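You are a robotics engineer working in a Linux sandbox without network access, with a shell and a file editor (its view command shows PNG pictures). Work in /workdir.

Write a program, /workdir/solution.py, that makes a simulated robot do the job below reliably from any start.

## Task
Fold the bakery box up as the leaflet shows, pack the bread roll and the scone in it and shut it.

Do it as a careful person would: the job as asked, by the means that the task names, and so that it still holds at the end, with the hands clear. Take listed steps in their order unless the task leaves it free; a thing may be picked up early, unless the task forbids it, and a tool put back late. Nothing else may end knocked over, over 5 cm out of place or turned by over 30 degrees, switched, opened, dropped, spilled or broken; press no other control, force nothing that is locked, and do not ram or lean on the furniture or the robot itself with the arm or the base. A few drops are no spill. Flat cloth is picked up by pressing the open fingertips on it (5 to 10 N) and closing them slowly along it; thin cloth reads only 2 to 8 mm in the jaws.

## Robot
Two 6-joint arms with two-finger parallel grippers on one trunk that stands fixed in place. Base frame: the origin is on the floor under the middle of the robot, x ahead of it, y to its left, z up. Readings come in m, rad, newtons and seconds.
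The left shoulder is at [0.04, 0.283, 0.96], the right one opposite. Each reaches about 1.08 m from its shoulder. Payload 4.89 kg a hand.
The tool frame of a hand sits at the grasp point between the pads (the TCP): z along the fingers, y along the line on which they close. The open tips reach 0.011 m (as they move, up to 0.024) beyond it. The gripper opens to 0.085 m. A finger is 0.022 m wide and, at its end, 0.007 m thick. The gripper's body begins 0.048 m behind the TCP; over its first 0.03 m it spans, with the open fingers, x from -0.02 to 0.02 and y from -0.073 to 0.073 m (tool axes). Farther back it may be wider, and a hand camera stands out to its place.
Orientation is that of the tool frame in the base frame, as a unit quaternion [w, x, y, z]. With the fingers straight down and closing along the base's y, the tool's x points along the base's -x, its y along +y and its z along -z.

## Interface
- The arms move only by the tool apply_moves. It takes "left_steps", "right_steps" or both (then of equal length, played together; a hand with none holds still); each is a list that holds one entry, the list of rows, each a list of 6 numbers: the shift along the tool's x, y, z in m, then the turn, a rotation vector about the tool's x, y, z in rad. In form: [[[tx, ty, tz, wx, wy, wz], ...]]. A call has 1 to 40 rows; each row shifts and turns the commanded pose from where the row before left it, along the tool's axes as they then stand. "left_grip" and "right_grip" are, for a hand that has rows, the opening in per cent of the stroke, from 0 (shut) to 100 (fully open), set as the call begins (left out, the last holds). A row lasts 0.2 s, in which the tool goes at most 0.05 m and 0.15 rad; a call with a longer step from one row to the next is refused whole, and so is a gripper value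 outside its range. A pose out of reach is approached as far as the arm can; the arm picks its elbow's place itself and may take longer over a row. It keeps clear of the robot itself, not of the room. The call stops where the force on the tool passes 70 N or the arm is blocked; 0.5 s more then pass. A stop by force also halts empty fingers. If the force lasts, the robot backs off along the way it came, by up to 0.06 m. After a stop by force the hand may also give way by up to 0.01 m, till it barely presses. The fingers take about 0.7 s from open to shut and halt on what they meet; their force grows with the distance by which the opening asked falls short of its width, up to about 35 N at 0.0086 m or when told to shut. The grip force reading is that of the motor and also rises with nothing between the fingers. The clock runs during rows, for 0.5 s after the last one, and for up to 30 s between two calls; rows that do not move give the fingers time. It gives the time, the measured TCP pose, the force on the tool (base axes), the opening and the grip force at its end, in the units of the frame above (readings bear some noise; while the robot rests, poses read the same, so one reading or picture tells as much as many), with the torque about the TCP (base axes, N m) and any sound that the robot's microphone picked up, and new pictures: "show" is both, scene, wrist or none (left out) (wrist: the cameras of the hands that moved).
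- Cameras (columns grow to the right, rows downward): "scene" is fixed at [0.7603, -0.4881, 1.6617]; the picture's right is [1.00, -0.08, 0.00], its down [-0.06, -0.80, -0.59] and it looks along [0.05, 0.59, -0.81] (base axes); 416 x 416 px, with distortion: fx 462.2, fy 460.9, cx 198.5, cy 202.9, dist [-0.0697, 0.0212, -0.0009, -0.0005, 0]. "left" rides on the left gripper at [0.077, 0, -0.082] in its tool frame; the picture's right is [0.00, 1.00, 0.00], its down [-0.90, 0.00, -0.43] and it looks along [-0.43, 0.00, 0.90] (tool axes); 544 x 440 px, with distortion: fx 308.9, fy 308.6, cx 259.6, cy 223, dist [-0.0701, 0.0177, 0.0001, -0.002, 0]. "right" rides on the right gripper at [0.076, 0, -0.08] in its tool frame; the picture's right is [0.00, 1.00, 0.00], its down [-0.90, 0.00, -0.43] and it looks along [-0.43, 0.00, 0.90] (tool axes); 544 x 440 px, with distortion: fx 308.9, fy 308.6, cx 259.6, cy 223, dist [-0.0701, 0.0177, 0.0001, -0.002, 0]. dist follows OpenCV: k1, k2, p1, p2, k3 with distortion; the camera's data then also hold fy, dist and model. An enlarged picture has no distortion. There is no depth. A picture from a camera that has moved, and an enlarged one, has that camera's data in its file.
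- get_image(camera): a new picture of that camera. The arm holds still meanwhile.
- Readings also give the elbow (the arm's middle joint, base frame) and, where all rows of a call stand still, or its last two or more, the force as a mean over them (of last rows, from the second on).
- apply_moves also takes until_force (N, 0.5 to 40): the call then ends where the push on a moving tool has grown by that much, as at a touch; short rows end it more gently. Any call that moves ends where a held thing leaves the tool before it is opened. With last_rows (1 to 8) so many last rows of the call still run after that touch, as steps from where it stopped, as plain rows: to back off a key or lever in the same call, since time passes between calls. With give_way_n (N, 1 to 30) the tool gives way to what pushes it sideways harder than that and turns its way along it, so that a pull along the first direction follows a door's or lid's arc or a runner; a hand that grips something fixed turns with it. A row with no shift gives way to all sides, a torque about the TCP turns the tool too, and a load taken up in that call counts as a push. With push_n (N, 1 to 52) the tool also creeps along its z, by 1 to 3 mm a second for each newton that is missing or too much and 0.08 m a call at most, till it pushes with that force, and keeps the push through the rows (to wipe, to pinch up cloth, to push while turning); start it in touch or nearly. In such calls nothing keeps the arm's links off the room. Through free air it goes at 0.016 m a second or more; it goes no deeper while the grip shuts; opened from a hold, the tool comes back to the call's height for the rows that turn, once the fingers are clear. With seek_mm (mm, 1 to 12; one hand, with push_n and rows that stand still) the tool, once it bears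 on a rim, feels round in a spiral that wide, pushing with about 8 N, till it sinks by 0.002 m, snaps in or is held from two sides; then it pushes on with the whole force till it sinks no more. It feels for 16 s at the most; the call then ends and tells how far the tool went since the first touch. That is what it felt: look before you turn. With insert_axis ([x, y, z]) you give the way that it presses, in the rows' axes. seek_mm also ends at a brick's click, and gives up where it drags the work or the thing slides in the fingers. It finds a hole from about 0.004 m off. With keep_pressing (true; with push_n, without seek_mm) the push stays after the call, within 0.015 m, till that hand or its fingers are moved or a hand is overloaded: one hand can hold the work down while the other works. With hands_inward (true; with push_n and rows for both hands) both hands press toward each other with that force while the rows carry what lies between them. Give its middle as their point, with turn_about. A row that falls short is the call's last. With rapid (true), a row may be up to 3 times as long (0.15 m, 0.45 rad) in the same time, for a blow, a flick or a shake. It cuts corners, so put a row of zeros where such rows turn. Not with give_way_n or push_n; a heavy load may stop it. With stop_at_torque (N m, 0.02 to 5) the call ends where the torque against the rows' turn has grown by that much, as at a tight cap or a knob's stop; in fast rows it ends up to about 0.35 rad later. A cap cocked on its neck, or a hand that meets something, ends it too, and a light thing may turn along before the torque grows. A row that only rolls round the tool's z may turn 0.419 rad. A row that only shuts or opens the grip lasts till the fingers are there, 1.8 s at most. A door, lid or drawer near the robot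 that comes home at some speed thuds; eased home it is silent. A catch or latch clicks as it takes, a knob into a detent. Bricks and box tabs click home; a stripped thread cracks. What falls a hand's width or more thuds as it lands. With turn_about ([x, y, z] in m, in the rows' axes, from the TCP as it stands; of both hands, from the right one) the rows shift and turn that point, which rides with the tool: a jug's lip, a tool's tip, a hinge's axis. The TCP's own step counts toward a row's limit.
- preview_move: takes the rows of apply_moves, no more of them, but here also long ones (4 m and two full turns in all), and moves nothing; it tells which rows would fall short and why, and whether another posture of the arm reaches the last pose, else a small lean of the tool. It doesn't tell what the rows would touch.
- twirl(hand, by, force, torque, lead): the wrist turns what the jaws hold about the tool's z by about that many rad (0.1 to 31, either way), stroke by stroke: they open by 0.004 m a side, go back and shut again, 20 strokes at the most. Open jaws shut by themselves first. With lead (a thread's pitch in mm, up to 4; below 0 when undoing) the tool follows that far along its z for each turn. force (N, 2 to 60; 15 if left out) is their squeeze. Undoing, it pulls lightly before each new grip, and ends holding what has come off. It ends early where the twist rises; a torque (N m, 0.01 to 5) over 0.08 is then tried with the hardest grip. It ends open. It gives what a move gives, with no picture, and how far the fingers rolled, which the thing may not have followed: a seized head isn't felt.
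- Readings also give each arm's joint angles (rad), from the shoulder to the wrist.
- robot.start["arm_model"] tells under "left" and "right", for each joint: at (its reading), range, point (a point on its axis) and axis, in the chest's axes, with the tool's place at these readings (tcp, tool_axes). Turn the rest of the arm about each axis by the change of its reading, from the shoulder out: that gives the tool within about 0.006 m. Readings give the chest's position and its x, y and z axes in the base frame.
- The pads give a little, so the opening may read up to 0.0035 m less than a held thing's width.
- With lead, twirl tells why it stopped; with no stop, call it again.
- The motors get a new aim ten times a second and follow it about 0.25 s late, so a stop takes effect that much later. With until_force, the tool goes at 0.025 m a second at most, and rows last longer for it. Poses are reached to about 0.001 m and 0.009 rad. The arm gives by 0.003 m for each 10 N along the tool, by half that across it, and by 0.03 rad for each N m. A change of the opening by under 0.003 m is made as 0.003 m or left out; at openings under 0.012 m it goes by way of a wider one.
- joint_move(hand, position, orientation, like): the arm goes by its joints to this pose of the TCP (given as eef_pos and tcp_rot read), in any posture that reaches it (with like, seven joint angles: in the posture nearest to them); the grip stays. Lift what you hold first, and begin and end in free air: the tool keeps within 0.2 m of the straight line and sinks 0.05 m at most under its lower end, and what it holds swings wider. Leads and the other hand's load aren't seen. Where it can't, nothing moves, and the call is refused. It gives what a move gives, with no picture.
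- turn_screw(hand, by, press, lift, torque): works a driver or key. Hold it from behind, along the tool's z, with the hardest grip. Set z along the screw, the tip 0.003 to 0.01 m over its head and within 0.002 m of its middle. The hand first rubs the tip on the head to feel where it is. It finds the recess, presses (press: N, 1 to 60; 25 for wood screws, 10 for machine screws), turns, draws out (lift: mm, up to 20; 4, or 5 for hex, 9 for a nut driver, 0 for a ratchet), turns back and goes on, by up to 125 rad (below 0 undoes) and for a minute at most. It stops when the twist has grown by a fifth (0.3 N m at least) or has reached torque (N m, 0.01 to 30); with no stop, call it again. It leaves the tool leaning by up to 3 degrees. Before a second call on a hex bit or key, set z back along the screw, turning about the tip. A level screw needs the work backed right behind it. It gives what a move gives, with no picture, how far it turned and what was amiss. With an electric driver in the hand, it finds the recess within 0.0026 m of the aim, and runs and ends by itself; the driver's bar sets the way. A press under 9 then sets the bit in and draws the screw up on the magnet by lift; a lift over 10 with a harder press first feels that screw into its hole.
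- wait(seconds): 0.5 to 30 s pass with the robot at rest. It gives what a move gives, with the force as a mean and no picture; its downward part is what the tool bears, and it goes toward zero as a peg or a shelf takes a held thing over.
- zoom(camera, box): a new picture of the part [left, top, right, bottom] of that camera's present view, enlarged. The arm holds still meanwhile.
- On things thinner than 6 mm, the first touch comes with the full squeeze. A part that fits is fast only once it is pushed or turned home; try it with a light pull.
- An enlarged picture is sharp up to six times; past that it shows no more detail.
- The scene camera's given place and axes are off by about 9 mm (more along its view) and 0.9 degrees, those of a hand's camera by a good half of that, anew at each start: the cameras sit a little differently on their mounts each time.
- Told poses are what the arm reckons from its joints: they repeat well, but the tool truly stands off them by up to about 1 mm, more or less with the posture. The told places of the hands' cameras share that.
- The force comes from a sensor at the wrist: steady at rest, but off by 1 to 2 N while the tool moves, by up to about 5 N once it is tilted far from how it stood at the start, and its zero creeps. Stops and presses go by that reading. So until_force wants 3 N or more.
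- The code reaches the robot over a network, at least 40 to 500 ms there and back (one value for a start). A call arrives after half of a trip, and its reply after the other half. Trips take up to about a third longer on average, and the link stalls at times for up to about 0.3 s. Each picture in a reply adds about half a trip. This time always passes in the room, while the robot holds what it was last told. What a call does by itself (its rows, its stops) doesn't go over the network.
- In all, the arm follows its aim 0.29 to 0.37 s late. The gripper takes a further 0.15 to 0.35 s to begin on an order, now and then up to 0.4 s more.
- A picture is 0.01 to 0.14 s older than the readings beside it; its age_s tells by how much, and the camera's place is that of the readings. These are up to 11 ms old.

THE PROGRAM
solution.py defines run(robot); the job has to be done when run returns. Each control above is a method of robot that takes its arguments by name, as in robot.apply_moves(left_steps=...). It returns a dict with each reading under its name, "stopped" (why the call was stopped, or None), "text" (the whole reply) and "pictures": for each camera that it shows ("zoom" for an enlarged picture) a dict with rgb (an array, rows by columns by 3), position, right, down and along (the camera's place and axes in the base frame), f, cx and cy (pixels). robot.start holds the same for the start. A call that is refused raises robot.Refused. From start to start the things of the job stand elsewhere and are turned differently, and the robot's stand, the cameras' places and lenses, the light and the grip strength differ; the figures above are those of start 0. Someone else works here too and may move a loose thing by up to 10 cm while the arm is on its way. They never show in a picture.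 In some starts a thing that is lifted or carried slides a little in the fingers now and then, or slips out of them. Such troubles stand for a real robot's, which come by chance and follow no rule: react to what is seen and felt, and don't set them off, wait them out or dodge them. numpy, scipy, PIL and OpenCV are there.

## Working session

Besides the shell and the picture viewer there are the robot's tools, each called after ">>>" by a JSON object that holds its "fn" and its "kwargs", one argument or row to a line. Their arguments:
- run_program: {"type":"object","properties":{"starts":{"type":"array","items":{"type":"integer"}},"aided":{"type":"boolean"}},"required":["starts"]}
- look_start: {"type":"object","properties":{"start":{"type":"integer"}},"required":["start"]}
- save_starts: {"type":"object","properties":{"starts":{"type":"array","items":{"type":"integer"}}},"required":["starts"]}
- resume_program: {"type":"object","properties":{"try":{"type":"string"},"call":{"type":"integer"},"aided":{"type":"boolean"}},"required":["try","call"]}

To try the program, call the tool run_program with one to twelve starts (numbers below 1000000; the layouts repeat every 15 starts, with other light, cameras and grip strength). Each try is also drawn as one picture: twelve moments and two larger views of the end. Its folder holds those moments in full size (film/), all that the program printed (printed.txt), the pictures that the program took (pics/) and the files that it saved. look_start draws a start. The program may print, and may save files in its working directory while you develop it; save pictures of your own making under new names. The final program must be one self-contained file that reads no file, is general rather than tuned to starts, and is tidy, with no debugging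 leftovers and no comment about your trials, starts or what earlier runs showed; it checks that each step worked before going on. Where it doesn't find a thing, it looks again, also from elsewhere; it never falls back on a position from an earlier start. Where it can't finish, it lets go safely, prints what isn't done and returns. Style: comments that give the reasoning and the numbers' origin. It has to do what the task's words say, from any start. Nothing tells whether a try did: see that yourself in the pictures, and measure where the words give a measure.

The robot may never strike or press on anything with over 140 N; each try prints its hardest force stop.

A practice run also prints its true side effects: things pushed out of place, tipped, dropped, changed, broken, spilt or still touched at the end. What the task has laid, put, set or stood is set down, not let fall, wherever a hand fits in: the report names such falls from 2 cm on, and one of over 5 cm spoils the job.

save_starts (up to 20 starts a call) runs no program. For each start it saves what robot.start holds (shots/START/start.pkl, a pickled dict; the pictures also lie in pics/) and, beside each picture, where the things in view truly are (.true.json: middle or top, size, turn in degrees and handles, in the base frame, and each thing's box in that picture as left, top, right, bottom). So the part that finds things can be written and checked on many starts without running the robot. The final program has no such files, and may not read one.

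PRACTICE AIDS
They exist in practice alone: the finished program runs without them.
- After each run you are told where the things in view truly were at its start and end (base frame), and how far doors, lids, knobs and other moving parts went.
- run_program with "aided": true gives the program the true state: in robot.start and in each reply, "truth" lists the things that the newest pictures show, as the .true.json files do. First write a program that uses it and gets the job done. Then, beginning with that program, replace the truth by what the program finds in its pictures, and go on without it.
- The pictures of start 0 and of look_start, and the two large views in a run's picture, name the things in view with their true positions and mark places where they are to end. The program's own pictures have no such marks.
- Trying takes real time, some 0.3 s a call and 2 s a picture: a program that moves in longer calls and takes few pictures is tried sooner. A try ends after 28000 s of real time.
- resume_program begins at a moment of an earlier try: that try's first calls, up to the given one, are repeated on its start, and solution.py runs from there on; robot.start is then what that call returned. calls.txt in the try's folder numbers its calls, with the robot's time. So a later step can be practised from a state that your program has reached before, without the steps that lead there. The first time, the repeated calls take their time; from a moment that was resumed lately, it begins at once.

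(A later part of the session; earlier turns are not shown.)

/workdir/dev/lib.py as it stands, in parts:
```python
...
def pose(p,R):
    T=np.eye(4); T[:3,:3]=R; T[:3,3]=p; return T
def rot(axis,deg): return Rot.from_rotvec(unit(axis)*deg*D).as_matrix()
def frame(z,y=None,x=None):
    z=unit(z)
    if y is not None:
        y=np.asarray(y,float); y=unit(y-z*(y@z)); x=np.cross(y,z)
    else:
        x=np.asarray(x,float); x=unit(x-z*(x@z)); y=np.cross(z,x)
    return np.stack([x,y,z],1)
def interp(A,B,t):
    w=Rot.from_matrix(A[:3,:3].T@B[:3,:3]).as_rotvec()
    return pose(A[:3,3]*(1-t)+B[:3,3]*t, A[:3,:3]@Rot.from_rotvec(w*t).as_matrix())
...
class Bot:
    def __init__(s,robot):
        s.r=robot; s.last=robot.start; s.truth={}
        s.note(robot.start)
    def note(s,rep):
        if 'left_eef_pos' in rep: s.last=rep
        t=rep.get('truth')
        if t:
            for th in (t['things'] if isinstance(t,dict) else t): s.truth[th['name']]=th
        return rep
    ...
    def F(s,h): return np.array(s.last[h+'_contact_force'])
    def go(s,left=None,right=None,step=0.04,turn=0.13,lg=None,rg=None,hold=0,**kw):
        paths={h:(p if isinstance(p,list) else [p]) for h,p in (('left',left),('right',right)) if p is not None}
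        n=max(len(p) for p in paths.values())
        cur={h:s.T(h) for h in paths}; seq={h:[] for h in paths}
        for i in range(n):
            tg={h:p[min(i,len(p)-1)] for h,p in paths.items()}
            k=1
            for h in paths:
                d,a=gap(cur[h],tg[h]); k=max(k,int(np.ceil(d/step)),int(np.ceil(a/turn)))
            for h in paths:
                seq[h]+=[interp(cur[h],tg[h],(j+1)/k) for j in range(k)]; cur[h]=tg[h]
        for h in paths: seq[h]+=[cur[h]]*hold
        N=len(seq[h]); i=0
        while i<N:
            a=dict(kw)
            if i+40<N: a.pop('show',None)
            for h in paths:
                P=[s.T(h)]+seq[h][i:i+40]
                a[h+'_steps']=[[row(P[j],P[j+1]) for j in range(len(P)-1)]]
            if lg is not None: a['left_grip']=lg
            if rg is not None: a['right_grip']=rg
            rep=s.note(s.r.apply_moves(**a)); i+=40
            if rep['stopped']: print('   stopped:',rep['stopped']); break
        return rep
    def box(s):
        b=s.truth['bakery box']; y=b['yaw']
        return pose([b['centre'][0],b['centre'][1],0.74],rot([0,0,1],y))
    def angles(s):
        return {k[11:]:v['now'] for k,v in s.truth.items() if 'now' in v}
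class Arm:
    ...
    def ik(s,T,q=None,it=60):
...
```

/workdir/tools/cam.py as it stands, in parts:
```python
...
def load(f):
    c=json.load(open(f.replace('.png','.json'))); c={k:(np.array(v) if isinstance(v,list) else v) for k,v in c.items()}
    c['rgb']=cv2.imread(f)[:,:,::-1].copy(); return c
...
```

View /tmp/a.png

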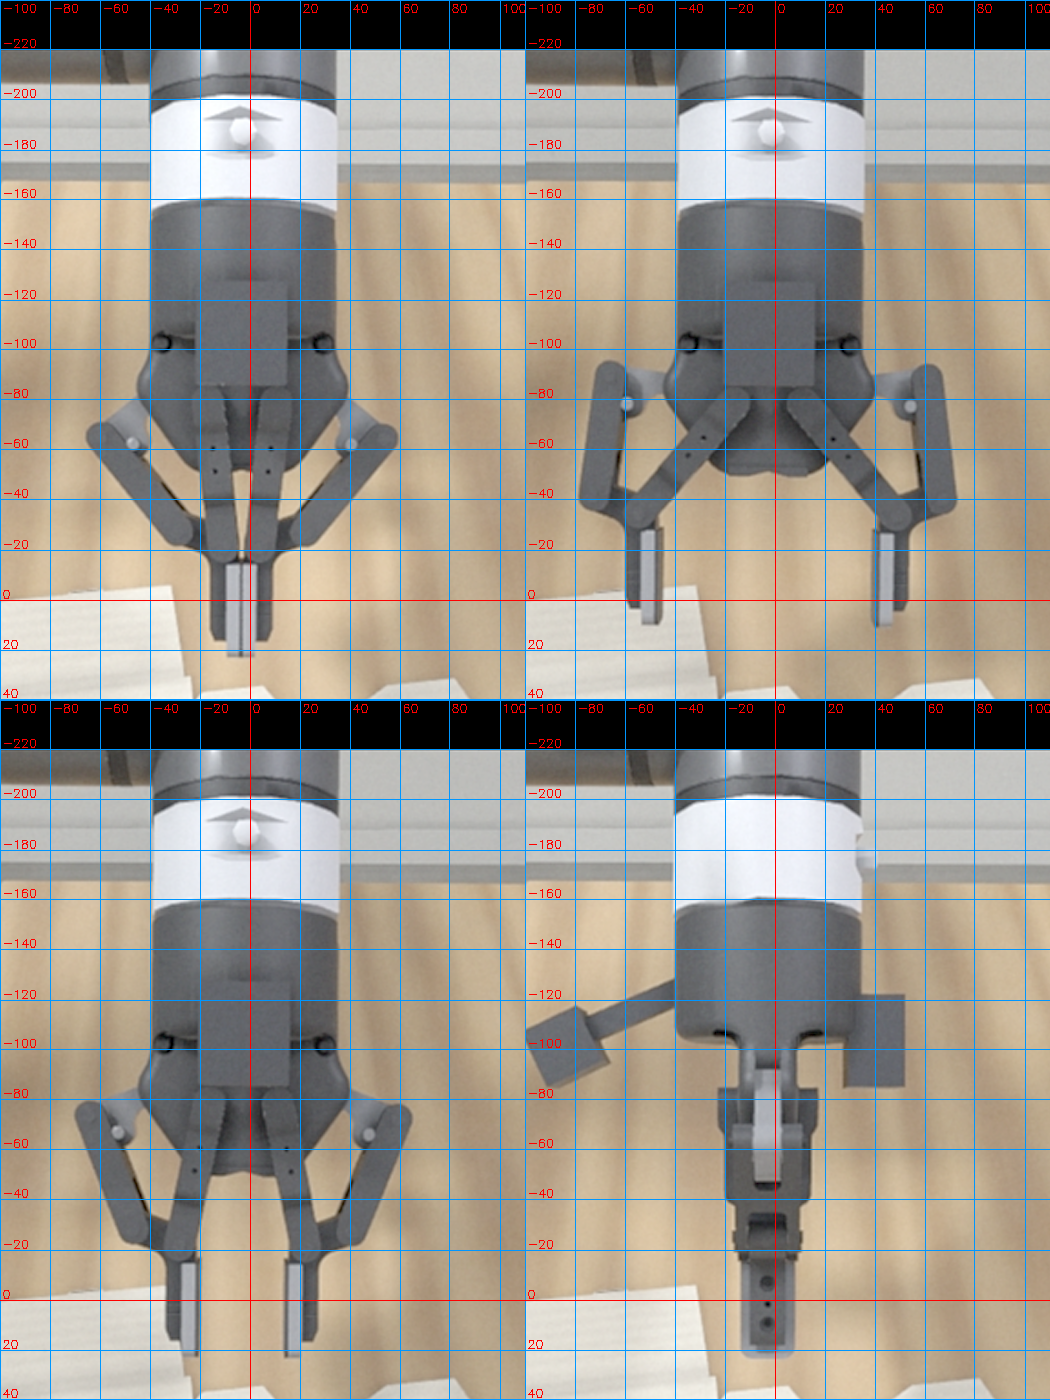

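```bash
cd /workdir
python3 - <<'E'
s=open('/workdir/dev/lib.py').read()
s=s.replace("s.r=robot; s.last=robot.start; s.truth={}\n        s.note(robot.start)","s.r=robot; s.last=robot.start; s.truth={}\n        s.note(robot.start); s.C={h:s.T(h) for h in ('left','right')}")
s=s.replace("hold=0,**kw):","hold=0,free=False,**kw):")
s=s.replace("cur={h:s.T(h) for h in paths};","if free:\n            for h in paths: s.C[h]=s.T(h)\n        cur={h:s.C[h] for h in paths};")
s=s.replace("P=[s.T(h)]+seq[h][i:i+40]","P=[s.C[h]]+seq[h][i:i+40]; s.C[h]=P[-1]")
s=s.replace("if rep['stopped']: print('   stopped:',rep['stopped']); break","if rep['stopped']:\n                if 'as much as was asked' not in rep['stopped']: print('   stopped:',rep['stopped'])\n                for h in paths: s.C[h]=s.T(h)\n                break")
s+='''
def ext(w): return np.interp(w,[0,17,34,51,68,85],[24.2,24.6,23.4,21,17.2,11.1])
def tip(B,p,R,w=0,at=(0,0,0)):
    """tool pose with the point `at` (mm, tool axes, from the middle of the tips' end) at p (mm, box frame)"""
    return B@pose((np.array(p,float)-R@(np.array(at,float)+[0,0,ext(w)]))/1000,R)
def where(B,T,w=0,at=(0,0,0)):
    return (np.linalg.inv(B)@T@np.r_[(np.array(at,float)+[0,0,ext(w)])/1000,1])[:3]*1000
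'''
open('/workdir/dev/lib.py','w').write(s)
E
cat > dev/e3.py <<'E'
def run(robot):
    b=Bot(robot); B=b.box()
    def rep(tag,h='right',at=(-11,0,0)):
        a=b.angles(); bx=b.truth['bakery box']
        print(tag,where(B,b.T(h),0,at).round(1),(B[:3,:3].T@np.array(b.last.get(h+'_mean force',b.F(h)))).round(1),{k:v for k,v in a.items() if abs(v)>1},bx['centre'],bx['yaw'],bx['tilt'])
    Rh=frame([0.55,-0.2,-0.8],x=[-1,0,0])
    Rp=frame([0,0,-1],x=[0,-1,0])
    b.go(left=tip(B,[-50,25,30],Rh),right=tip(B,[35,-110,30],Rp,at=(-11,0,0)),lg=0,rg=0,free=True,show='scene')
    b.go(left=tip(B,[-50,25,0],Rh),step=0.003,until_force=4,free=True)
    T=b.C['left'].copy(); T[2,3]-=0.006; b.go(left=T,hold=3); rep('hold','left',(0,0,0))
    b.go(right=tip(B,[35,-110,-5],Rp,at=(-11,0,0)),step=0.003,until_force=4,free=True); rep('table')
    z0=where(B,b.T('right'),0,(-11,0,0))[2]
    b.go(right=tip(B,[35,-110,z0+0.5],Rp,at=(-11,0,0)),hold=3); rep('up')
    for y in (-107,-106,-105,-104,-103.5):
        b.go(right=tip(B,[35,y,z0+0.5],Rp,at=(-11,0,0)),hold=3); rep('y%.1f'%y)
    for a in (3,6,10,15,20,30,40,50):
        b.go(right=tip(B,[35,-51-52.5*np.cos(a*D),z0+0.5+52.5*np.sin(a*D)],Rp,at=(-11,0,0)),step=0.003,hold=3,show='wrist' if a in (10,40) else 'none'); rep('a%d'%a)
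    for y in (-80,-70,-60,-52):
        b.go(right=tip(B,[35,y,40],Rp,at=(-11,0,0)),step=0.003,hold=3); rep('y%d'%y)
    for y in (-45,-35,-25,-15):
        b.go(right=tip(B,[35,y,30],Rp,at=(-11,0,0)),step=0.005,hold=3); rep('y%d'%y)
        b.go(right=tip(B,[35,-95,30],Rp,at=(-11,0,0)),step=0.01,hold=3); rep('  back')
    robot.zoom(camera='scene', box=[35,130,215,310])
    b.note(robot.wait(seconds=10)); rep('wait')
E
cat dev/lib.py dev/e3.py > solution.py
```

```text
(no output)
```

>>> {"fn": "run_program", "kwargs": {
  "starts": [14],
  "aided": true
}}

```text
start 14: the program ran to its end; ended at 82 s after 32 calls; force stops 0; side effects: rollbox is still touched; picture: runs/006_start14/film.png
truly, at the start (base frame, m): bakery box middle [0.537, 0.013, 0.741], turned -83.0 degrees; bread roll middle [0.679, -0.282, 0.768], turned -90.0 degrees; bakery box inside top [0.541, 0.014, 0.742], turned -83.0 degrees; scone middle [0.679, -0.378, 0.768], turned -90.0 degrees; bakery box left wall top middle [0.521, 0.149, 0.741], turned to -0.0 degrees (shut 90.0, open 0.0); bakery box left outer wall middle [0.524, 0.12, 0.741], turned to -0.0 degrees (shut 90.0, open 0.0); bakery box left inner wall middle [0.517, 0.178, 0.741], turned to -0.0 degrees (shut 90.0, open 0.0); bakery box left back ear middle [0.601, 0.122, 0.741], turned to 0.0 degrees (shut 90.0, open 0.0); bakery box left front ear middle [0.45, 0.104, 0.741], turned to -0.0 degrees (shut 90.0, open 0.0); bakery box back wall middle [0.615, 0.022, 0.741], turned to -0.0 degrees (shut 90.0, open 0.0); bakery box left lid wing middle [0.681, 0.124, 0.741], turned to 0.0 degrees (shut 90.0, open 0.0); bakery box front wall middle [0.46, 0.004, 0.741], turned to 0.0 degrees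 (shut 90.0, open 0.0); bakery box lid middle [0.691, 0.032, 0.741], turned to -0.0 degrees (shut 90.0, open 0.0); bakery box right back ear middle [0.625, -0.078, 0.741], turned to 0.0 degrees (shut 90.0, open 0.0); bakery box right outer wall middle [0.55, -0.094, 0.741], turned to -0.0 degrees (shut 90.0, open 0.0); bakery box tuck flap middle [0.764, 0.041, 0.741], turned to -0.0 degrees (shut 90.0, open 0.0)
truly, at the end (base frame, m): bakery box middle [0.539, 0.013, 0.741], turned -82.0 degrees; bread roll middle [0.679, -0.282, 0.768], turned -90.0 degrees; bakery box inside top [0.543, 0.014, 0.742], turned -82.0 degrees; scone middle [0.679, -0.378, 0.768], turned -90.0 degrees; bakery box left outer wall middle [0.524, 0.12, 0.741], turned to 0.0 degrees (shut 90.0, open 0.0); bakery box left back ear middle [0.601, 0.123, 0.741], turned to 0.0 degrees (shut 90.0, open 0.0); bakery box front wall middle [0.462, 0.003, 0.742], turned to 1.3 degrees (shut 90.0, open 0.0); bakery box left wall top middle [0.52, 0.149, 0.741], turned to -0.0 degrees (shut 90.0, open 0.0); bakery box back wall middle [0.616, 0.023, 0.741], turned to 0.0 degrees (shut 90.0, open 0.0); bakery box right front ear middle [0.477, -0.097, 0.742], turned to 0.0 degrees (shut 90.0, open 0.0); bakery box left inner wall middle [0.516, 0.177, 0.741], turned to 0.0 degrees (shut 90.0, open 0.0); bakery box left front ear middle [0.45, 0.102, 0.742], turned to 0.0 degrees (shut 90.0, open 0.0); bakery box left lid wing middle [0.681, 0.126, 0.741], turned to 0.0 degrees (shut 90.0, open 0.0); bakery box right outer wall middle [0.553, -0.094, 0.741], turned to -0.0 degrees (shut 90.0, open 0.0); bakery box lid middle [0.692, 0.034, 0.741], turned to 0.0 degrees (shut 90.0, open 0.0); bakery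 box right wall top middle [0.557, -0.123, 0.741], turned to 0.0 degrees (shut 90.0, open 0.0)
truly, parts that move: bakery box left wall top turns from 90 (shut) to 0 (open) degrees: -0 at the start, -0 to -0 on the way, -0 at the end; bakery box left outer wall turns from 90 (shut) to 0 (open) degrees: -0 at the start, -0 to -0 on the way, 0 at the end; bakery box left inner wall turns from 90 (shut) to 0 (open) degrees: -0 at the start, -0 to -0 on the way, 0 at the end; bakery box left back ear turns from 90 (shut) to 0 (open) degrees: 0 at the start, 0 to 0 on the way, 0 at the end; bakery box left front ear turns from 90 (shut) to 0 (open) degrees: -0 at the start, -0 to -0 on the way, 0 at the end; bakery box back wall turns from 90 (shut) to 0 (open) degrees: -0 at the start, -0 to -0 on the way, 0 at the end; bakery box left lid wing turns from 90 (shut) to 0 (open) degrees: 0 at the start, 0 to 0 on the way, 0 at the end; bakery box front wall turns from 90 (shut) to 0 (open) degrees: 0 at the start, 0 to 1.4 on the way, 1.3 at the end
0 0
table [  34.8 -110.9   -0.3] [-0.2  0.6  1.6] {} [0.537, 0.013, 0.741] -83.0 0
up [  34.5 -109.1   -0.2] [-0.3 -0.4  0.3] {} [0.537, 0.013, 0.741] -83.0 0
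y-107.0 [  34.3 -106.8   -0.4] [-0.6 -0.2 -0.2] {} [0.537, 0.013, 0.741] -83.0 0
y-106.0 [  34.5 -105.9   -0.2] [-0.4 -0.5  0.1] {} [0.537, 0.013, 0.741] -83.0 0
y-105.0 [  34.3 -105.    -0.1] [-0.3 -0.4 -0.1] {} [0.537, 0.013, 0.741] -83.0 0
y-104.0 [  34.5 -103.7   -0.2] [-0.1 -1.5  0.1] {} [0.538, 0.013, 0.741] -83.0 0
y-103.5 [  34.5 -103.6   -0.2] [ 0.  -1.5 -0. ] {} [0.538, 0.013, 0.741] -83.0 0
a3 [  34.3 -103.4    2.6] [ 0.2 -0.3  0.1] {'front wall': 1.4} [0.539, 0.013, 0.741] -82.0 0
a6 [  34.5 -103.2    5.1] [-0.2 -0.5 -0.1] {'front wall': 1.3} [0.539, 0.013, 0.741] -82.0 0
a10 [  34.3 -101.8    9. ] [-0.2  0.2 -0.5] {'front wall': 1.3} [0.539, 0.013, 0.741] -82.0 0
a15 [  34.4 -100.9   13.7] [-0.5 -0.5 -0.2] {'front wall': 1.3} [0.539, 0.013, 0.741] -82.0 0
a20 [ 34.3 -99.9  17.6] [-0.2 -0.3 -0.1] {'front wall': 1.3} [0.539, 0.013, 0.741] -82.0 0
a30 [ 34.8 -96.1  25.7] [ 0.5 -0.5 -0.5] {'front wall': 1.3} [0.539, 0.013, 0.741] -82.0 0
a40 [ 34.5 -90.6  33.7] [ 0.1 -0.1 -0.1] {'front wall': 1.3} [0.539, 0.013, 0.741] -82.0 0
a50 [ 34.3 -84.5  39.7] [-0.4 -0.6 -0.3] {'front wall': 1.3} [0.539, 0.013, 0.741] -82.0 0
y-80 [ 35.1 -79.5  39.9] [-0.1 -0.3  0.2] {'front wall': 1.3} [0.539, 0.013, 0.741] -82.0 0
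y-70 [ 34.8 -69.7  40. ] [-0.3 -0.8  0.3] {'front wall': 1.3} [0.539, 0.013, 0.741] -82.0 0
y-60 [ 34.6 -59.5  39.6] [-0.4 -0.5  0.2] {'front wall': 1.3} [0.539, 0.013, 0.741] -82.0 0
y-52 [ 34.5 -51.6  39.8] [ 0.  -0.7 -0.2] {'front wall': 1.3} [0.539, 0.013, 0.741] -82.0 0
y-45 [ 34.8 -44.   29.7] [-0.2 -0.5  0.2] {'front wall': 1.3} [0.539, 0.013, 0.741] -82.0 0
  back [ 35.1 -93.8  29.8] [0.2 0.3 0.4] {'front wall': 1.3} [0.539, 0.013, 0.741] -82.0 0
y-35 [ 34.4 -34.5  29.4] [ 0.1 -0.2 -0.5] {'front wall': 1.3} [0.539, 0.013, 0.741] -82.0 0
  back [ 34.7 -94.7  29.8] [0.2 0.3 0. ] {'front wall': 1.3} [0.539, 0.013, 0.741] -82.0 0
y-25 [ 34.3 -24.   29.4] [-0.3 -0.6  0. ] {'front wall': 1.3} [0.539, 0.013, 0.741] -82.0 0
  back [ 34.7 -94.2  29.6] [-0.2 -0.2  0.2] {'front wall': 1.3} [0.539, 0.013, 0.741] -82.0 0
y-15 [ 35.1 -14.1  29.6] [-0.3 -0.5 -0.2] {'front wall': 1.3} [0.539, 0.013, 0.741] -82.0 0
  back [ 34.5 -94.4  29.9] [-0.1  0.   0.1] {'front wall': 1.3} [0.539, 0.013, 0.741] -82.0 0
wait [ 34.5 -94.3  29.9] [-0.   0.1  0.1] {'front wall': 1.3} [0.539, 0.013, 0.741] -82.0 0
```

```bash
cd /workdir; cat >> dev/lib.py <<'E'
SH={'front wall':'F','back wall':'B','lid':'lid','tuck flap':'tuck'}
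def short(k): return SH.get(k) or ''.join(w[0] for w in k.split())
def report(b,B,tag,h='right',at=(0,0,0),w=0):
    a=b.angles(); bx=b.truth['bakery box']
    c=(np.linalg.inv(B)@np.r_[bx['centre'],1])[:3]*1000
    f=lambda v,n=1:' '.join('%.*f'%(n,x) for x in v)
    print(tag,'p',f(where(B,b.T(h),w,at)),'F',f(B[:3,:3].T@np.array(b.last.get(h+'_mean force',b.F(h)))),'|',' '.join('%s%.0f'%(short(k),v) for k,v in sorted(a.items()) if abs(v)>1),'| box',f(c,0),bx['yaw'],bx['tilt'],flush=True)
E
cat > dev/e3.py <<'E'
def run(robot):
    b=Bot(robot); B=b.box(); A=(-11,0,0)
    rep=lambda tag,h='right': report(b,B,tag,h,A if h=='right' else (0,0,0),0 if h=='right' else 68)
    Rh=frame([0,-0.5,-0.866],x=[0,1,0])
    Rh=frame([0,-0.5,-0.866],x=[0,-1,0])
    Rh=frame([0,-0.5,-0.866],x=[0,1,0])
    Rp=frame([0,0,-1],x=[0,-1,0])
    b.go(left=tip(B,[0,35,130],Rh,68),lg=80,rg=0,free=True)
    b.go(left=tip(B,[0,35,20],Rh,68),right=tip(B,[22,-112,20],Rp,at=A),lg=80,rg=0,free=True,show='scene')
    b.go(left=tip(B,[0,35,0],Rh,68),step=0.003,until_force=4,free=True)
    T=b.C['left'].copy(); T[2,3]-=0.008; b.go(left=T,hold=3); rep('hold','left')
    b.go(right=tip(B,[22,-112,-5],Rp,at=A),step=0.003,until_force=4,free=True); rep('table')
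    z0=where(B,b.T('right'),0,A)[2]
    for y in (-106,-105,-104,-103.5):
        b.go(right=tip(B,[22,y,z0+0.5],Rp,at=A),hold=3); rep('y%.1f'%y)
    for a in (5,10,20,30,40,50):
        b.go(right=tip(B,[22,-51-52.5*np.cos(a*D),z0+0.5+52.5*np.sin(a*D)],Rp,at=A),step=0.003,hold=3,show='wrist' if a in (10,40) else 'none'); rep('a%d'%a)
    for y in (-80,-70,-60,-52):
        b.go(right=tip(B,[22,y,38],Rp,at=A),step=0.003,hold=3); rep('y%d'%y)
    b.go(right=tip(B,[22,-105,30],Rp,at=A),step=0.01,hold=3); rep('  back')
    for y in (-45,-35,-25,-15):
        b.go(right=tip(B,[22,y,25],Rp,at=A),step=0.01,hold=3); rep('y%d'%y)
        b.go(right=tip(B,[22,-105,25],Rp,at=A),step=0.01,hold=3); rep('  back')
    robot.zoom(camera='scene', box=[35,130,215,310])
    b.note(robot.wait(seconds=10)); rep('wait')
E
cat dev/lib.py dev/e3.py > solution.py
python3 - <<'E'
import pickle
exec(open('/workdir/dev/lib.py').read())
s=pickle.load(open('/workdir/shots/14/start.pkl','rb'))
A={h:Arm(s,h) for h in ('left','right')}
B=pose([0.537,0.013,0.74],rot([0,0,1],-83))
for x in (1,-1): print(A['left'].ik(tip(B,[0,35,20],frame([0,-0.5,-0.866],x=[0,x,0]),68)))
E
```

```text
(array([ 0.3635,  0.8445,  1.2985,  1.6709,  1.3352, -2.7127]), np.float64(3.549085825521479e-05))
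(array([0.3634, 0.8444, 1.2987, 1.6711, 1.3353, 0.4288]), np.float64(6.657740855531392e-06))
```

>>> {"fn": "run_program", "kwargs": {
  "starts": [14],
  "aided": true
}}

```text
start 14: the program ran to its end; ended at 81 s after 30 calls; force stops 0; side effects: rollbox is still touched; picture: runs/007_start14/film.png
truly, at the start (base frame, m): bakery box middle [0.537, 0.013, 0.741], turned -83.0 degrees; bread roll middle [0.679, -0.282, 0.768], turned -90.0 degrees; bakery box inside top [0.541, 0.014, 0.742], turned -83.0 degrees; scone middle [0.679, -0.378, 0.768], turned -90.0 degrees; bakery box left wall top middle [0.521, 0.149, 0.741], turned to -0.0 degrees (shut 90.0, open 0.0); bakery box left outer wall middle [0.524, 0.12, 0.741], turned to -0.0 degrees (shut 90.0, open 0.0); bakery box left inner wall middle [0.517, 0.178, 0.741], turned to -0.0 degrees (shut 90.0, open 0.0); bakery box left back ear middle [0.601, 0.122, 0.741], turned to 0.0 degrees (shut 90.0, open 0.0); bakery box left front ear middle [0.45, 0.104, 0.741], turned to -0.0 degrees (shut 90.0, open 0.0); bakery box back wall middle [0.615, 0.022, 0.741], turned to -0.0 degrees (shut 90.0, open 0.0); bakery box left lid wing middle [0.681, 0.124, 0.741], turned to 0.0 degrees (shut 90.0, open 0.0); bakery box front wall middle [0.46, 0.004, 0.741], turned to 0.0 degrees (shut 90.0, open 0.0); bakery box lid middle [0.691, 0.032, 0.741], turned to -0.0 degrees (shut 90.0, open 0.0); bakery box right back ear middle [0.625, -0.078, 0.741], turned to 0.0 degrees (shut 90.0, open 0.0); bakery box right outer wall middle [0.55, -0.094, 0.741], turned to -0.0 degrees (shut 90.0, open 0.0); bakery box tuck flap middle [0.764, 0.041, 0.741], turned to -0.0 degrees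 (shut 90.0, open 0.0)
truly, at the end (base frame, m): bakery box middle [0.539, 0.013, 0.741], turned -83.0 degrees; bread roll middle [0.679, -0.282, 0.768], turned -90.0 degrees; bakery box inside top [0.543, 0.014, 0.742], turned -83.0 degrees; scone middle [0.679, -0.378, 0.768], turned -90.0 degrees; bakery box back wall middle [0.617, 0.023, 0.741], turned to -0.0 degrees (shut 90.0, open 0.0); bakery box front wall middle [0.462, 0.003, 0.741], turned to 0.0 degrees (shut 90.0, open 0.0); bakery box right front ear middle [0.477, -0.096, 0.741], turned to -0.0 degrees (shut 90.0, open 0.0); bakery box right back ear middle [0.628, -0.077, 0.741], turned to 0.0 degrees (shut 90.0, open 0.0); bakery box left back ear middle [0.602, 0.123, 0.741], turned to 0.0 degrees (shut 90.0, open 0.0); bakery box lid middle [0.693, 0.033, 0.741], turned to 0.0 degrees (shut 90.0, open 0.0); bakery box right outer wall middle [0.553, -0.094, 0.741], turned to 0.0 degrees (shut 90.0, open 0.0); bakery box left outer wall middle [0.525, 0.12, 0.741], turned to 0.0 degrees (shut 90.0, open 0.0); bakery box left front ear middle [0.451, 0.103, 0.741], turned to -0.0 degrees (shut 90.0, open 0.0); bakery box right wall top middle [0.557, -0.123, 0.741], turned to -0.0 degrees (shut 90.0, open 0.0); bakery box left wall top middle [0.521, 0.149, 0.741], turned to -0.0 degrees (shut 90.0, open 0.0); bakery box right lid wing middle [0.706, -0.058, 0.741], turned to 0.0 degrees (shut 90.0, open 0.0)
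truly, parts that move: bakery box left wall top turns from 90 (shut) to 0 (open) degrees: -0 at the start, -0 to -0 on the way, -0 at the end; bakery box left outer wall turns from 90 (shut) to 0 (open) degrees: -0 at the start, -0 to 0.1 on the way, 0 at the end; bakery box left inner wall turns from 90 (shut) to 0 (open) degrees: -0 at the start, -0 to -0 on the way, -0 at the end; bakery box left back ear turns from 90 (shut) to 0 (open) degrees: 0 at the start, 0 to 0 on the way, 0 at the end; bakery box left front ear turns from 90 (shut) to 0 (open) degrees: -0 at the start, -0 to -0 on the way, -0 at the end; bakery box back wall turns from 90 (shut) to 0 (open) degrees: -0 at the start, -0 to 5 on the way, -0 at the end; bakery box left lid wing turns from 90 (shut) to 0 (open) degrees: 0 at the start, 0 to 0 on the way, 0 at the end; bakery box front wall turns from 90 (shut) to 0 (open) degrees: 0 at the start, 0 to 4.2 on the way, 0 at the end
hold p 0.1 36.2 6.8 F -1.2 -3.9 19.6 |  | box 0 0 1 -83.0 0
table p 21.6 -111.6 -0.1 F 0.3 -0.1 1.0 |  | box 0 0 1 -83.0 0
y-106.0 p 22.4 -105.9 -0.3 F -0.1 -0.3 0.5 |  | box 0 0 1 -83.0 0
y-105.0 p 22.3 -105.1 -0.1 F -0.1 -0.5 0.4 |  | box 0 0 1 -83.0 0
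y-104.0 p 22.2 -104.7 -0.1 F -0.3 -2.4 0.5 |  | box 0 1 1 -83.0 0
y-103.5 p 22.3 -104.1 -0.1 F -0.2 -3.1 0.4 |  | box 0 1 1 -83.0 0
a5 p 22.4 -103.7 3.8 F 0.1 -3.2 -0.5 | F1 | box 0 1 2 -83.0 1
a10 p 22.3 -103.4 8.8 F 0.2 -3.5 -0.8 | B2 F2 | box 0 1 3 -83.0 3
a20 p 22.6 -102.0 17.4 F 0.6 -5.0 -0.1 | B5 F4 | box 0 2 5 -83.0 5
a30 p 22.6 -96.3 26.9 F -0.3 -0.6 -0.1 |  | box 0 3 1 -83.0 0
a40 p 22.1 -91.5 34.4 F -0.4 -0.6 -0.2 |  | box 0 3 1 -83.0 0
a50 p 23.0 -85.2 40.5 F -0.1 -0.4 -0.2 |  | box 0 3 1 -83.0 0
y-80 p 22.4 -80.4 37.6 F -0.4 -0.2 0.4 |  | box 0 3 1 -83.0 0
y-70 p 22.1 -70.2 37.7 F -0.2 -0.3 -0.2 |  | box 0 3 1 -83.0 0
y-60 p 22.4 -60.3 37.7 F -0.9 -0.1 -0.1 |  | box 0 3 1 -83.0 0
y-52 p 22.4 -52.1 38.1 F -0.5 -0.2 0.1 |  | box 0 3 1 -83.0 0
  back p 22.3 -104.6 29.9 F 0.1 -0.2 0.3 |  | box 0 2 1 -83.0 0
y-45 p 22.3 -44.4 25.2 F -0.1 -0.4 0.2 |  | box 0 2 1 -83.0 0
  back p 22.2 -104.8 25.4 F 0.1 0.4 -0.1 |  | box 0 2 1 -83.0 0
y-35 p 23.0 -34.7 24.8 F -0.3 -0.1 0.2 |  | box 0 2 1 -83.0 0
  back p 22.5 -105.0 25.3 F -0.1 -0.0 0.1 |  | box 0 2 1 -83.0 0
y-25 p 22.7 -24.9 25.1 F -0.2 -0.3 -0.1 |  | box 0 2 1 -83.0 0
  back p 22.6 -105.0 24.5 F -0.4 -0.1 0.0 |  | box 0 2 1 -83.0 0
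y-15 p 23.3 -15.2 25.3 F 0.1 -0.2 0.1 |  | box 0 2 1 -83.0 0
  back p 22.5 -104.9 25.4 F -0.2 0.3 0.0 |  | box 0 2 1 -83.0 0
wait p 22.5 -104.8 25.4 F -0.2 0.5 -0.1 |  | box 0 2 1 -83.0 0
```

```bash
cd /workdir; sed -i 's/\[0,35,/[0,-12,/g' dev/e3.py; sed -i 's/for y in (-45,-35,-25,-15):/for y in (-45,-38):/' dev/e3.py; cat dev/lib.py dev/e3.py > solution.py
```

```text
(no output)
```

>>> {"fn": "run_program", "kwargs": {
  "starts": [14],
  "aided": true
}}

```text
start 14: the program ran to its end; ended at 68 s after 26 calls; force stops 0; side effects: rollbox is still touched; picture: runs/008_start14/film.png
truly, at the start (base frame, m): bakery box middle [0.537, 0.013, 0.741], turned -83.0 degrees; bread roll middle [0.679, -0.282, 0.768], turned -90.0 degrees; bakery box inside top [0.541, 0.014, 0.742], turned -83.0 degrees; scone middle [0.679, -0.378, 0.768], turned -90.0 degrees; bakery box left wall top middle [0.521, 0.149, 0.741], turned to -0.0 degrees (shut 90.0, open 0.0); bakery box left outer wall middle [0.524, 0.12, 0.741], turned to -0.0 degrees (shut 90.0, open 0.0); bakery box left inner wall middle [0.517, 0.178, 0.741], turned to -0.0 degrees (shut 90.0, open 0.0); bakery box left back ear middle [0.601, 0.122, 0.741], turned to 0.0 degrees (shut 90.0, open 0.0); bakery box left front ear middle [0.45, 0.104, 0.741], turned to -0.0 degrees (shut 90.0, open 0.0); bakery box back wall middle [0.615, 0.022, 0.741], turned to -0.0 degrees (shut 90.0, open 0.0); bakery box left lid wing middle [0.681, 0.124, 0.741], turned to 0.0 degrees (shut 90.0, open 0.0); bakery box front wall middle [0.46, 0.004, 0.741], turned to 0.0 degrees (shut 90.0, open 0.0); bakery box lid middle [0.691, 0.032, 0.741], turned to -0.0 degrees (shut 90.0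, open 0.0); bakery box right back ear middle [0.625, -0.078, 0.741], turned to 0.0 degrees (shut 90.0, open 0.0); bakery box right outer wall middle [0.55, -0.094, 0.741], turned to -0.0 degrees (shut 90.0, open 0.0); bakery box tuck flap middle [0.764, 0.041, 0.741], turned to -0.0 degrees (shut 90.0, open 0.0)
truly, at the end (base frame, m): bakery box middle [0.538, 0.013, 0.741], turned -83.0 degrees; bread roll middle [0.679, -0.282, 0.768], turned -90.0 degrees; bakery box inside top [0.542, 0.014, 0.742], turned -83.0 degrees; scone middle [0.679, -0.378, 0.768], turned -90.0 degrees; bakery box front wall middle [0.461, 0.003, 0.741], turned to 0.0 degrees (shut 90.0, open 0.0); bakery box back wall middle [0.616, 0.023, 0.741], turned to -0.0 degrees (shut 90.0, open 0.0); bakery box right front ear middle [0.475, -0.096, 0.741], turned to 0.0 degrees (shut 90.0, open 0.0); bakery box right outer wall middle [0.552, -0.094, 0.741], turned to 0.0 degrees (shut 90.0, open 0.0); bakery box left outer wall middle [0.524, 0.12, 0.741], turned to 0.0 degrees (shut 90.0, open 0.0); bakery box left front ear middle [0.45, 0.103, 0.741], turned to 0.0 degrees (shut 90.0, open 0.0); bakery box right back ear middle [0.627, -0.077, 0.741], turned to 0.0 degrees (shut 90.0, open 0.0); bakery box left back ear middle [0.601, 0.123, 0.741], turned to 0.0 degrees (shut 90.0, open 0.0); bakery box right wall top middle [0.556, -0.123, 0.741], turned to -0.0 degrees (shut 90.0, open 0.0); bakery box left wall top middle [0.521, 0.149, 0.741], turned to -0.0 degrees (shut 90.0, open 0.0); bakery box lid middle [0.692, 0.033, 0.741], turned to 0.0 degrees (shut 90.0, open 0.0); bakery box right inner wall middle [0.559, -0.151, 0.741], turned to -0.0 degrees (shut 90.0, open 0.0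)
truly, parts that move: bakery box left wall top turns from 90 (shut) to 0 (open) degrees: -0 at the start, -0 to -0 on the way, -0 at the end; bakery box left outer wall turns from 90 (shut) to 0 (open) degrees: -0 at the start, -0 to -0 on the way, 0 at the end; bakery box left inner wall turns from 90 (shut) to 0 (open) degrees: -0 at the start, -0 to -0 on the way, -0 at the end; bakery box left back ear turns from 90 (shut) to 0 (open) degrees: 0 at the start, 0 to 0 on the way, 0 at the end; bakery box left front ear turns from 90 (shut) to 0 (open) degrees: -0 at the start, -0 to -0 on the way, 0 at the end; bakery box back wall turns from 90 (shut) to 0 (open) degrees: -0 at the start, -0 to -0 on the way, -0 at the end; bakery box left lid wing turns from 90 (shut) to 0 (open) degrees: 0 at the start, 0 to 0 on the way, 0 at the end; bakery box front wall turns from 90 (shut) to 0 (open) degrees: 0 at the start, 0 to 0 on the way, 0 at the end
hold p 0.4 -12.2 5.8 F -2.0 -5.0 19.3 |  | box 0 0 1 -83.0 0
table p 21.7 -112.2 -0.3 F -0.1 0.7 1.0 |  | box 0 1 1 -83.0 0
y-106.0 p 22.4 -105.6 0.1 F -0.5 -0.6 0.2 |  | box 0 0 1 -83.0 0
y-105.0 p 22.3 -104.7 0.1 F -0.3 -1.2 -0.3 |  | box 0 0 1 -83.0 0
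y-104.0 p 22.3 -104.2 0.1 F -0.2 -2.6 -0.2 |  | box 0 1 1 -83.0 0
y-103.5 p 21.9 -103.5 0.3 F -0.1 -2.0 0.2 |  | box 0 1 1 -83.0 0
a5 p 22.2 -102.4 4.4 F -0.2 -0.2 0.3 |  | box 0 2 1 -83.0 0
a10 p 21.9 -102.6 9.2 F -0.2 -0.0 -0.3 |  | box 0 2 1 -83.0 0
a20 p 22.0 -100.2 18.1 F 0.3 -0.1 -0.4 |  | box 0 2 1 -83.0 0
a30 p 22.5 -96.1 26.4 F -0.2 -0.5 -0.2 |  | box 0 2 1 -83.0 0
a40 p 22.4 -90.8 34.1 F -0.2 -0.4 0.1 |  | box 0 2 1 -83.0 0
a50 p 22.3 -84.3 40.6 F 0.1 -0.6 -0.2 |  | box 0 2 1 -83.0 0
y-80 p 22.4 -79.6 37.4 F -0.3 -0.1 0.2 |  | box 0 2 1 -83.0 0
y-70 p 22.0 -69.4 37.6 F -0.4 -0.5 -0.1 |  | box 0 1 1 -83.0 0
y-60 p 22.6 -59.7 37.4 F -0.5 -0.5 -0.3 |  | box 0 1 1 -83.0 0
y-52 p 22.0 -51.9 38.0 F -0.3 -0.2 0.3 |  | box 0 1 1 -83.0 0
  back p 22.4 -104.0 30.1 F 0.4 -0.0 0.4 |  | box 0 1 1 -83.0 0
y-45 p 22.2 -43.7 25.0 F 0.0 -0.4 0.6 |  | box 0 1 1 -83.0 0
  back p 22.9 -104.1 25.6 F -0.1 0.1 -0.6 |  | box 0 1 1 -83.0 0
y-38 p 22.1 -37.5 25.3 F 0.1 -7.0 0.9 |  | box 0 2 1 -83.0 0
  back p 22.8 -104.3 25.4 F 0.0 -0.1 0.5 |  | box 0 1 1 -83.0 0
wait p 22.8 -104.3 25.4 F 0.0 0.0 0.6 |  | box 0 1 1 -83.0 0
```

```bash
cd /workdir; cat > dev/e3.py <<'E'
def run(robot):
    b=Bot(robot); B=b.box(); A=(-11,0,0)
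    rep=lambda tag,h='right': report(b,B,tag,h,A if h=='right' else (0,0,0),0 if h=='right' else 85)
    Rh=frame([0,-0.5,-0.866],x=[0,1,0])
    Rp=frame([0,0,-1],x=[0,-1,0]); X=0
    b.go(left=tip(B,[0,-8,130],Rh,85),lg=100,rg=0,free=True)
    b.go(left=tip(B,[0,-8,20],Rh,85),right=tip(B,[19,-112,20],Rp,at=A),free=True,show='scene')
    b.go(left=tip(B,[0,-8,0],Rh,85),step=0.003,until_force=4,free=True)
    T=b.C['left'].copy(); T[2,3]-=0.008; b.go(left=T,hold=3); rep('hold','left')
    b.go(right=tip(B,[19,-112,-5],Rp,at=A),step=0.003,until_force=4,free=True); rep('table')
    z0=where(B,b.T('right'),0,A)[2]
    b.go(right=tip(B,[19,-106,z0+0.5],Rp,at=A),hold=3); rep('near')
    b.go(right=b.C['right'],hold=8,push_n=6,insert_axis=[-1,0,0]); rep('push')
    for i in range(4):
        T=b.T('right'); T[2,3]+=0.008
        b.go(right=T,step=0.001,push_n=6,insert_axis=[-1,0,0],free=True,hold=2,show='wrist'); rep('lift')
    b.C['right']=b.T('right')
    for y in (-80,-70,-60,-52):
        b.go(right=tip(B,[19,y,32],Rp,at=A),step=0.003,hold=3); rep('y%d'%y)
    b.go(right=tip(B,[19,-105,30],Rp,at=A),step=0.01,hold=3); rep('  back')
    for y in (-45,-38):
        b.go(right=tip(B,[10,y,25],Rp,at=A),step=0.01,hold=3); rep('y%d'%y)
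        b.go(right=tip(B,[10,-105,25],Rp,at=A),step=0.01,hold=3); rep('  back')
    robot.zoom(camera='scene', box=[35,130,215,310])
    b.note(robot.wait(seconds=10)); rep('wait')
E
cat dev/lib.py dev/e3.py > solution.py
```

```text
(no output)
```

>>> {"fn": "run_program", "kwargs": {
  "starts": [14],
  "aided": true
}}

```text
start 14: the program ran to its end; ended at 68 s after 22 calls; force stops 0; side effects: rollbox is still touched; picture: runs/009_start14/film.png
truly, at the start (base frame, m): bakery box middle [0.537, 0.013, 0.741], turned -83.0 degrees; bread roll middle [0.679, -0.282, 0.768], turned -90.0 degrees; bakery box inside top [0.541, 0.014, 0.742], turned -83.0 degrees; scone middle [0.679, -0.378, 0.768], turned -90.0 degrees; bakery box left wall top middle [0.521, 0.149, 0.741], turned to -0.0 degrees (shut 90.0, open 0.0); bakery box left outer wall middle [0.524, 0.12, 0.741], turned to -0.0 degrees (shut 90.0, open 0.0); bakery box left inner wall middle [0.517, 0.178, 0.741], turned to -0.0 degrees (shut 90.0, open 0.0); bakery box left back ear middle [0.601, 0.122, 0.741], turned to 0.0 degrees (shut 90.0, open 0.0); bakery box left front ear middle [0.45, 0.104, 0.741], turned to -0.0 degrees (shut 90.0, open 0.0); bakery box back wall middle [0.615, 0.022, 0.741], turned to -0.0 degrees (shut 90.0, open 0.0); bakery box left lid wing middle [0.681, 0.124, 0.741], turned to 0.0 degrees (shut 90.0, open 0.0); bakery box front wall middle [0.46, 0.004, 0.741], turned to 0.0 degrees (shut 90.0, open 0.0); bakery box lid middle [0.691, 0.032, 0.741], turned to -0.0 degrees (shut 90.0, open 0.0); bakery box right back ear middle [0.625, -0.078, 0.741], turned to 0.0 degrees (shut 90.0, open 0.0); bakery box right outer wall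 middle [0.55, -0.094, 0.741], turned to -0.0 degrees (shut 90.0, open 0.0); bakery box tuck flap middle [0.764, 0.041, 0.741], turned to -0.0 degrees (shut 90.0, open 0.0)
truly, at the end (base frame, m): bakery box middle [0.538, 0.013, 0.741], turned -83.0 degrees; bread roll middle [0.679, -0.282, 0.768], turned -90.0 degrees; bakery box inside top [0.542, 0.013, 0.742], turned -83.0 degrees; scone middle [0.679, -0.378, 0.768], turned -90.0 degrees; bakery box front wall middle [0.461, 0.004, 0.741], turned to 0.1 degrees (shut 90.0, open 0.0); bakery box back wall middle [0.616, 0.022, 0.741], turned to -0.0 degrees (shut 90.0, open 0.0); bakery box right outer wall middle [0.551, -0.094, 0.741], turned to 0.0 degrees (shut 90.0, open 0.0); bakery box left outer wall middle [0.525, 0.12, 0.741], turned to 0.0 degrees (shut 90.0, open 0.0); bakery box right front ear middle [0.474, -0.096, 0.741], turned to 0.0 degrees (shut 90.0, open 0.0); bakery box left front ear middle [0.45, 0.103, 0.741], turned to 0.0 degrees (shut 90.0, open 0.0); bakery box right back ear middle [0.626, -0.078, 0.741], turned to 0.0 degrees (shut 90.0, open 0.0); bakery box left back ear middle [0.602, 0.122, 0.741], turned to 0.0 degrees (shut 90.0, open 0.0); bakery box right wall top middle [0.555, -0.123, 0.741], turned to -0.0 degrees (shut 90.0, open 0.0); bakery box left wall top middle [0.522, 0.149, 0.741], turned to 0.0 degrees (shut 90.0, open 0.0); bakery box lid middle [0.692, 0.032, 0.741], turned to 0.0 degrees (shut 90.0, open 0.0); bakery box right inner wall middle [0.558, -0.152, 0.741], turned to -0.0 degrees (shut 90.0, open 0.0)
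truly, parts that move: bakery box left wall top turns from 90 (shut) to 0 (open) degrees: -0 at the start, -0 to -0 on the way, 0 at the end; bakery box left outer wall turns from 90 (shut) to 0 (open) degrees: -0 at the start, -0 to -0 on the way, 0 at the end; bakery box left inner wall turns from 90 (shut) to 0 (open) degrees: -0 at the start, -0 to -0 on the way, 0 at the end; bakery box left back ear turns from 90 (shut) to 0 (open) degrees: 0 at the start, 0 to 0 on the way, 0 at the end; bakery box left front ear turns from 90 (shut) to 0 (open) degrees: -0 at the start, -0 to -0 on the way, 0 at the end; bakery box back wall turns from 90 (shut) to 0 (open) degrees: -0 at the start, -0 to -0 on the way, -0 at the end; bakery box left lid wing turns from 90 (shut) to 0 (open) degrees: 0 at the start, 0 to 0 on the way, 0 at the end; bakery box front wall turns from 90 (shut) to 0 (open) degrees: 0 at the start, 0 to 0.1 on the way, 0.1 at the end
hold p 0.2 -8.1 6.4 F -3.0 -5.0 20.4 |  | box 0 0 1 -83.0 0
table p 18.6 -112.3 -4.4 F -0.4 0.0 0.8 |  | box 0 1 1 -83.0 0
near p 18.9 -105.6 -3.5 F 0.0 -0.6 -0.2 |  | box 0 1 1 -83.0 0
push p 18.6 -91.3 -3.0 F -0.2 -0.4 -0.0 |  | box 0 1 1 -83.0 0
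lift p 19.1 -73.1 4.6 F 0.1 -0.3 -0.2 |  | box 0 1 1 -83.0 0
lift p 18.5 -55.0 12.9 F -0.2 -0.2 -0.2 |  | box 0 1 1 -83.0 0
lift p 19.3 -39.7 21.1 F -0.2 -2.3 0.3 |  | box 0 1 1 -83.0 0
lift p 18.7 -34.2 28.7 F 0.1 -2.7 -0.4 |  | box 0 1 1 -83.0 0
y-80 p 18.9 -78.8 32.4 F -0.1 0.1 0.0 |  | box 0 1 1 -83.0 0
y-70 p 18.8 -69.4 32.4 F 0.1 -0.4 0.3 |  | box 0 1 1 -83.0 0
y-60 p 18.8 -59.2 32.0 F -0.0 -0.5 0.2 |  | box 0 1 1 -83.0 0
y-52 p 19.1 -50.8 31.8 F -0.2 -0.4 -0.1 |  | box 0 1 1 -83.0 0
  back p 18.8 -103.4 30.7 F -0.4 0.2 0.2 |  | box 0 1 1 -83.0 0
y-45 p 10.2 -43.2 25.7 F -0.2 -0.5 0.0 |  | box 0 1 1 -83.0 0
  back p 10.3 -103.8 26.0 F -0.3 0.6 0.3 |  | box 0 1 1 -83.0 0
y-38 p 9.5 -36.6 25.4 F 0.6 -4.0 0.7 |  | box 0 1 1 -83.0 0
  back p 10.2 -103.6 25.8 F 0.3 0.2 -0.1 |  | box 0 1 1 -83.0 0
wait p 10.2 -103.6 25.8 F 0.3 0.4 -0.2 |  | box 0 1 1 -83.0 0
```

```bash
cd /workdir; sed -i "s/at=A),free=True,show='scene')/at=A),rg=0,free=True,show='scene')/" dev/e3.py; cat dev/lib.py dev/e3.py > solution.py
```

```text
(no output)
```

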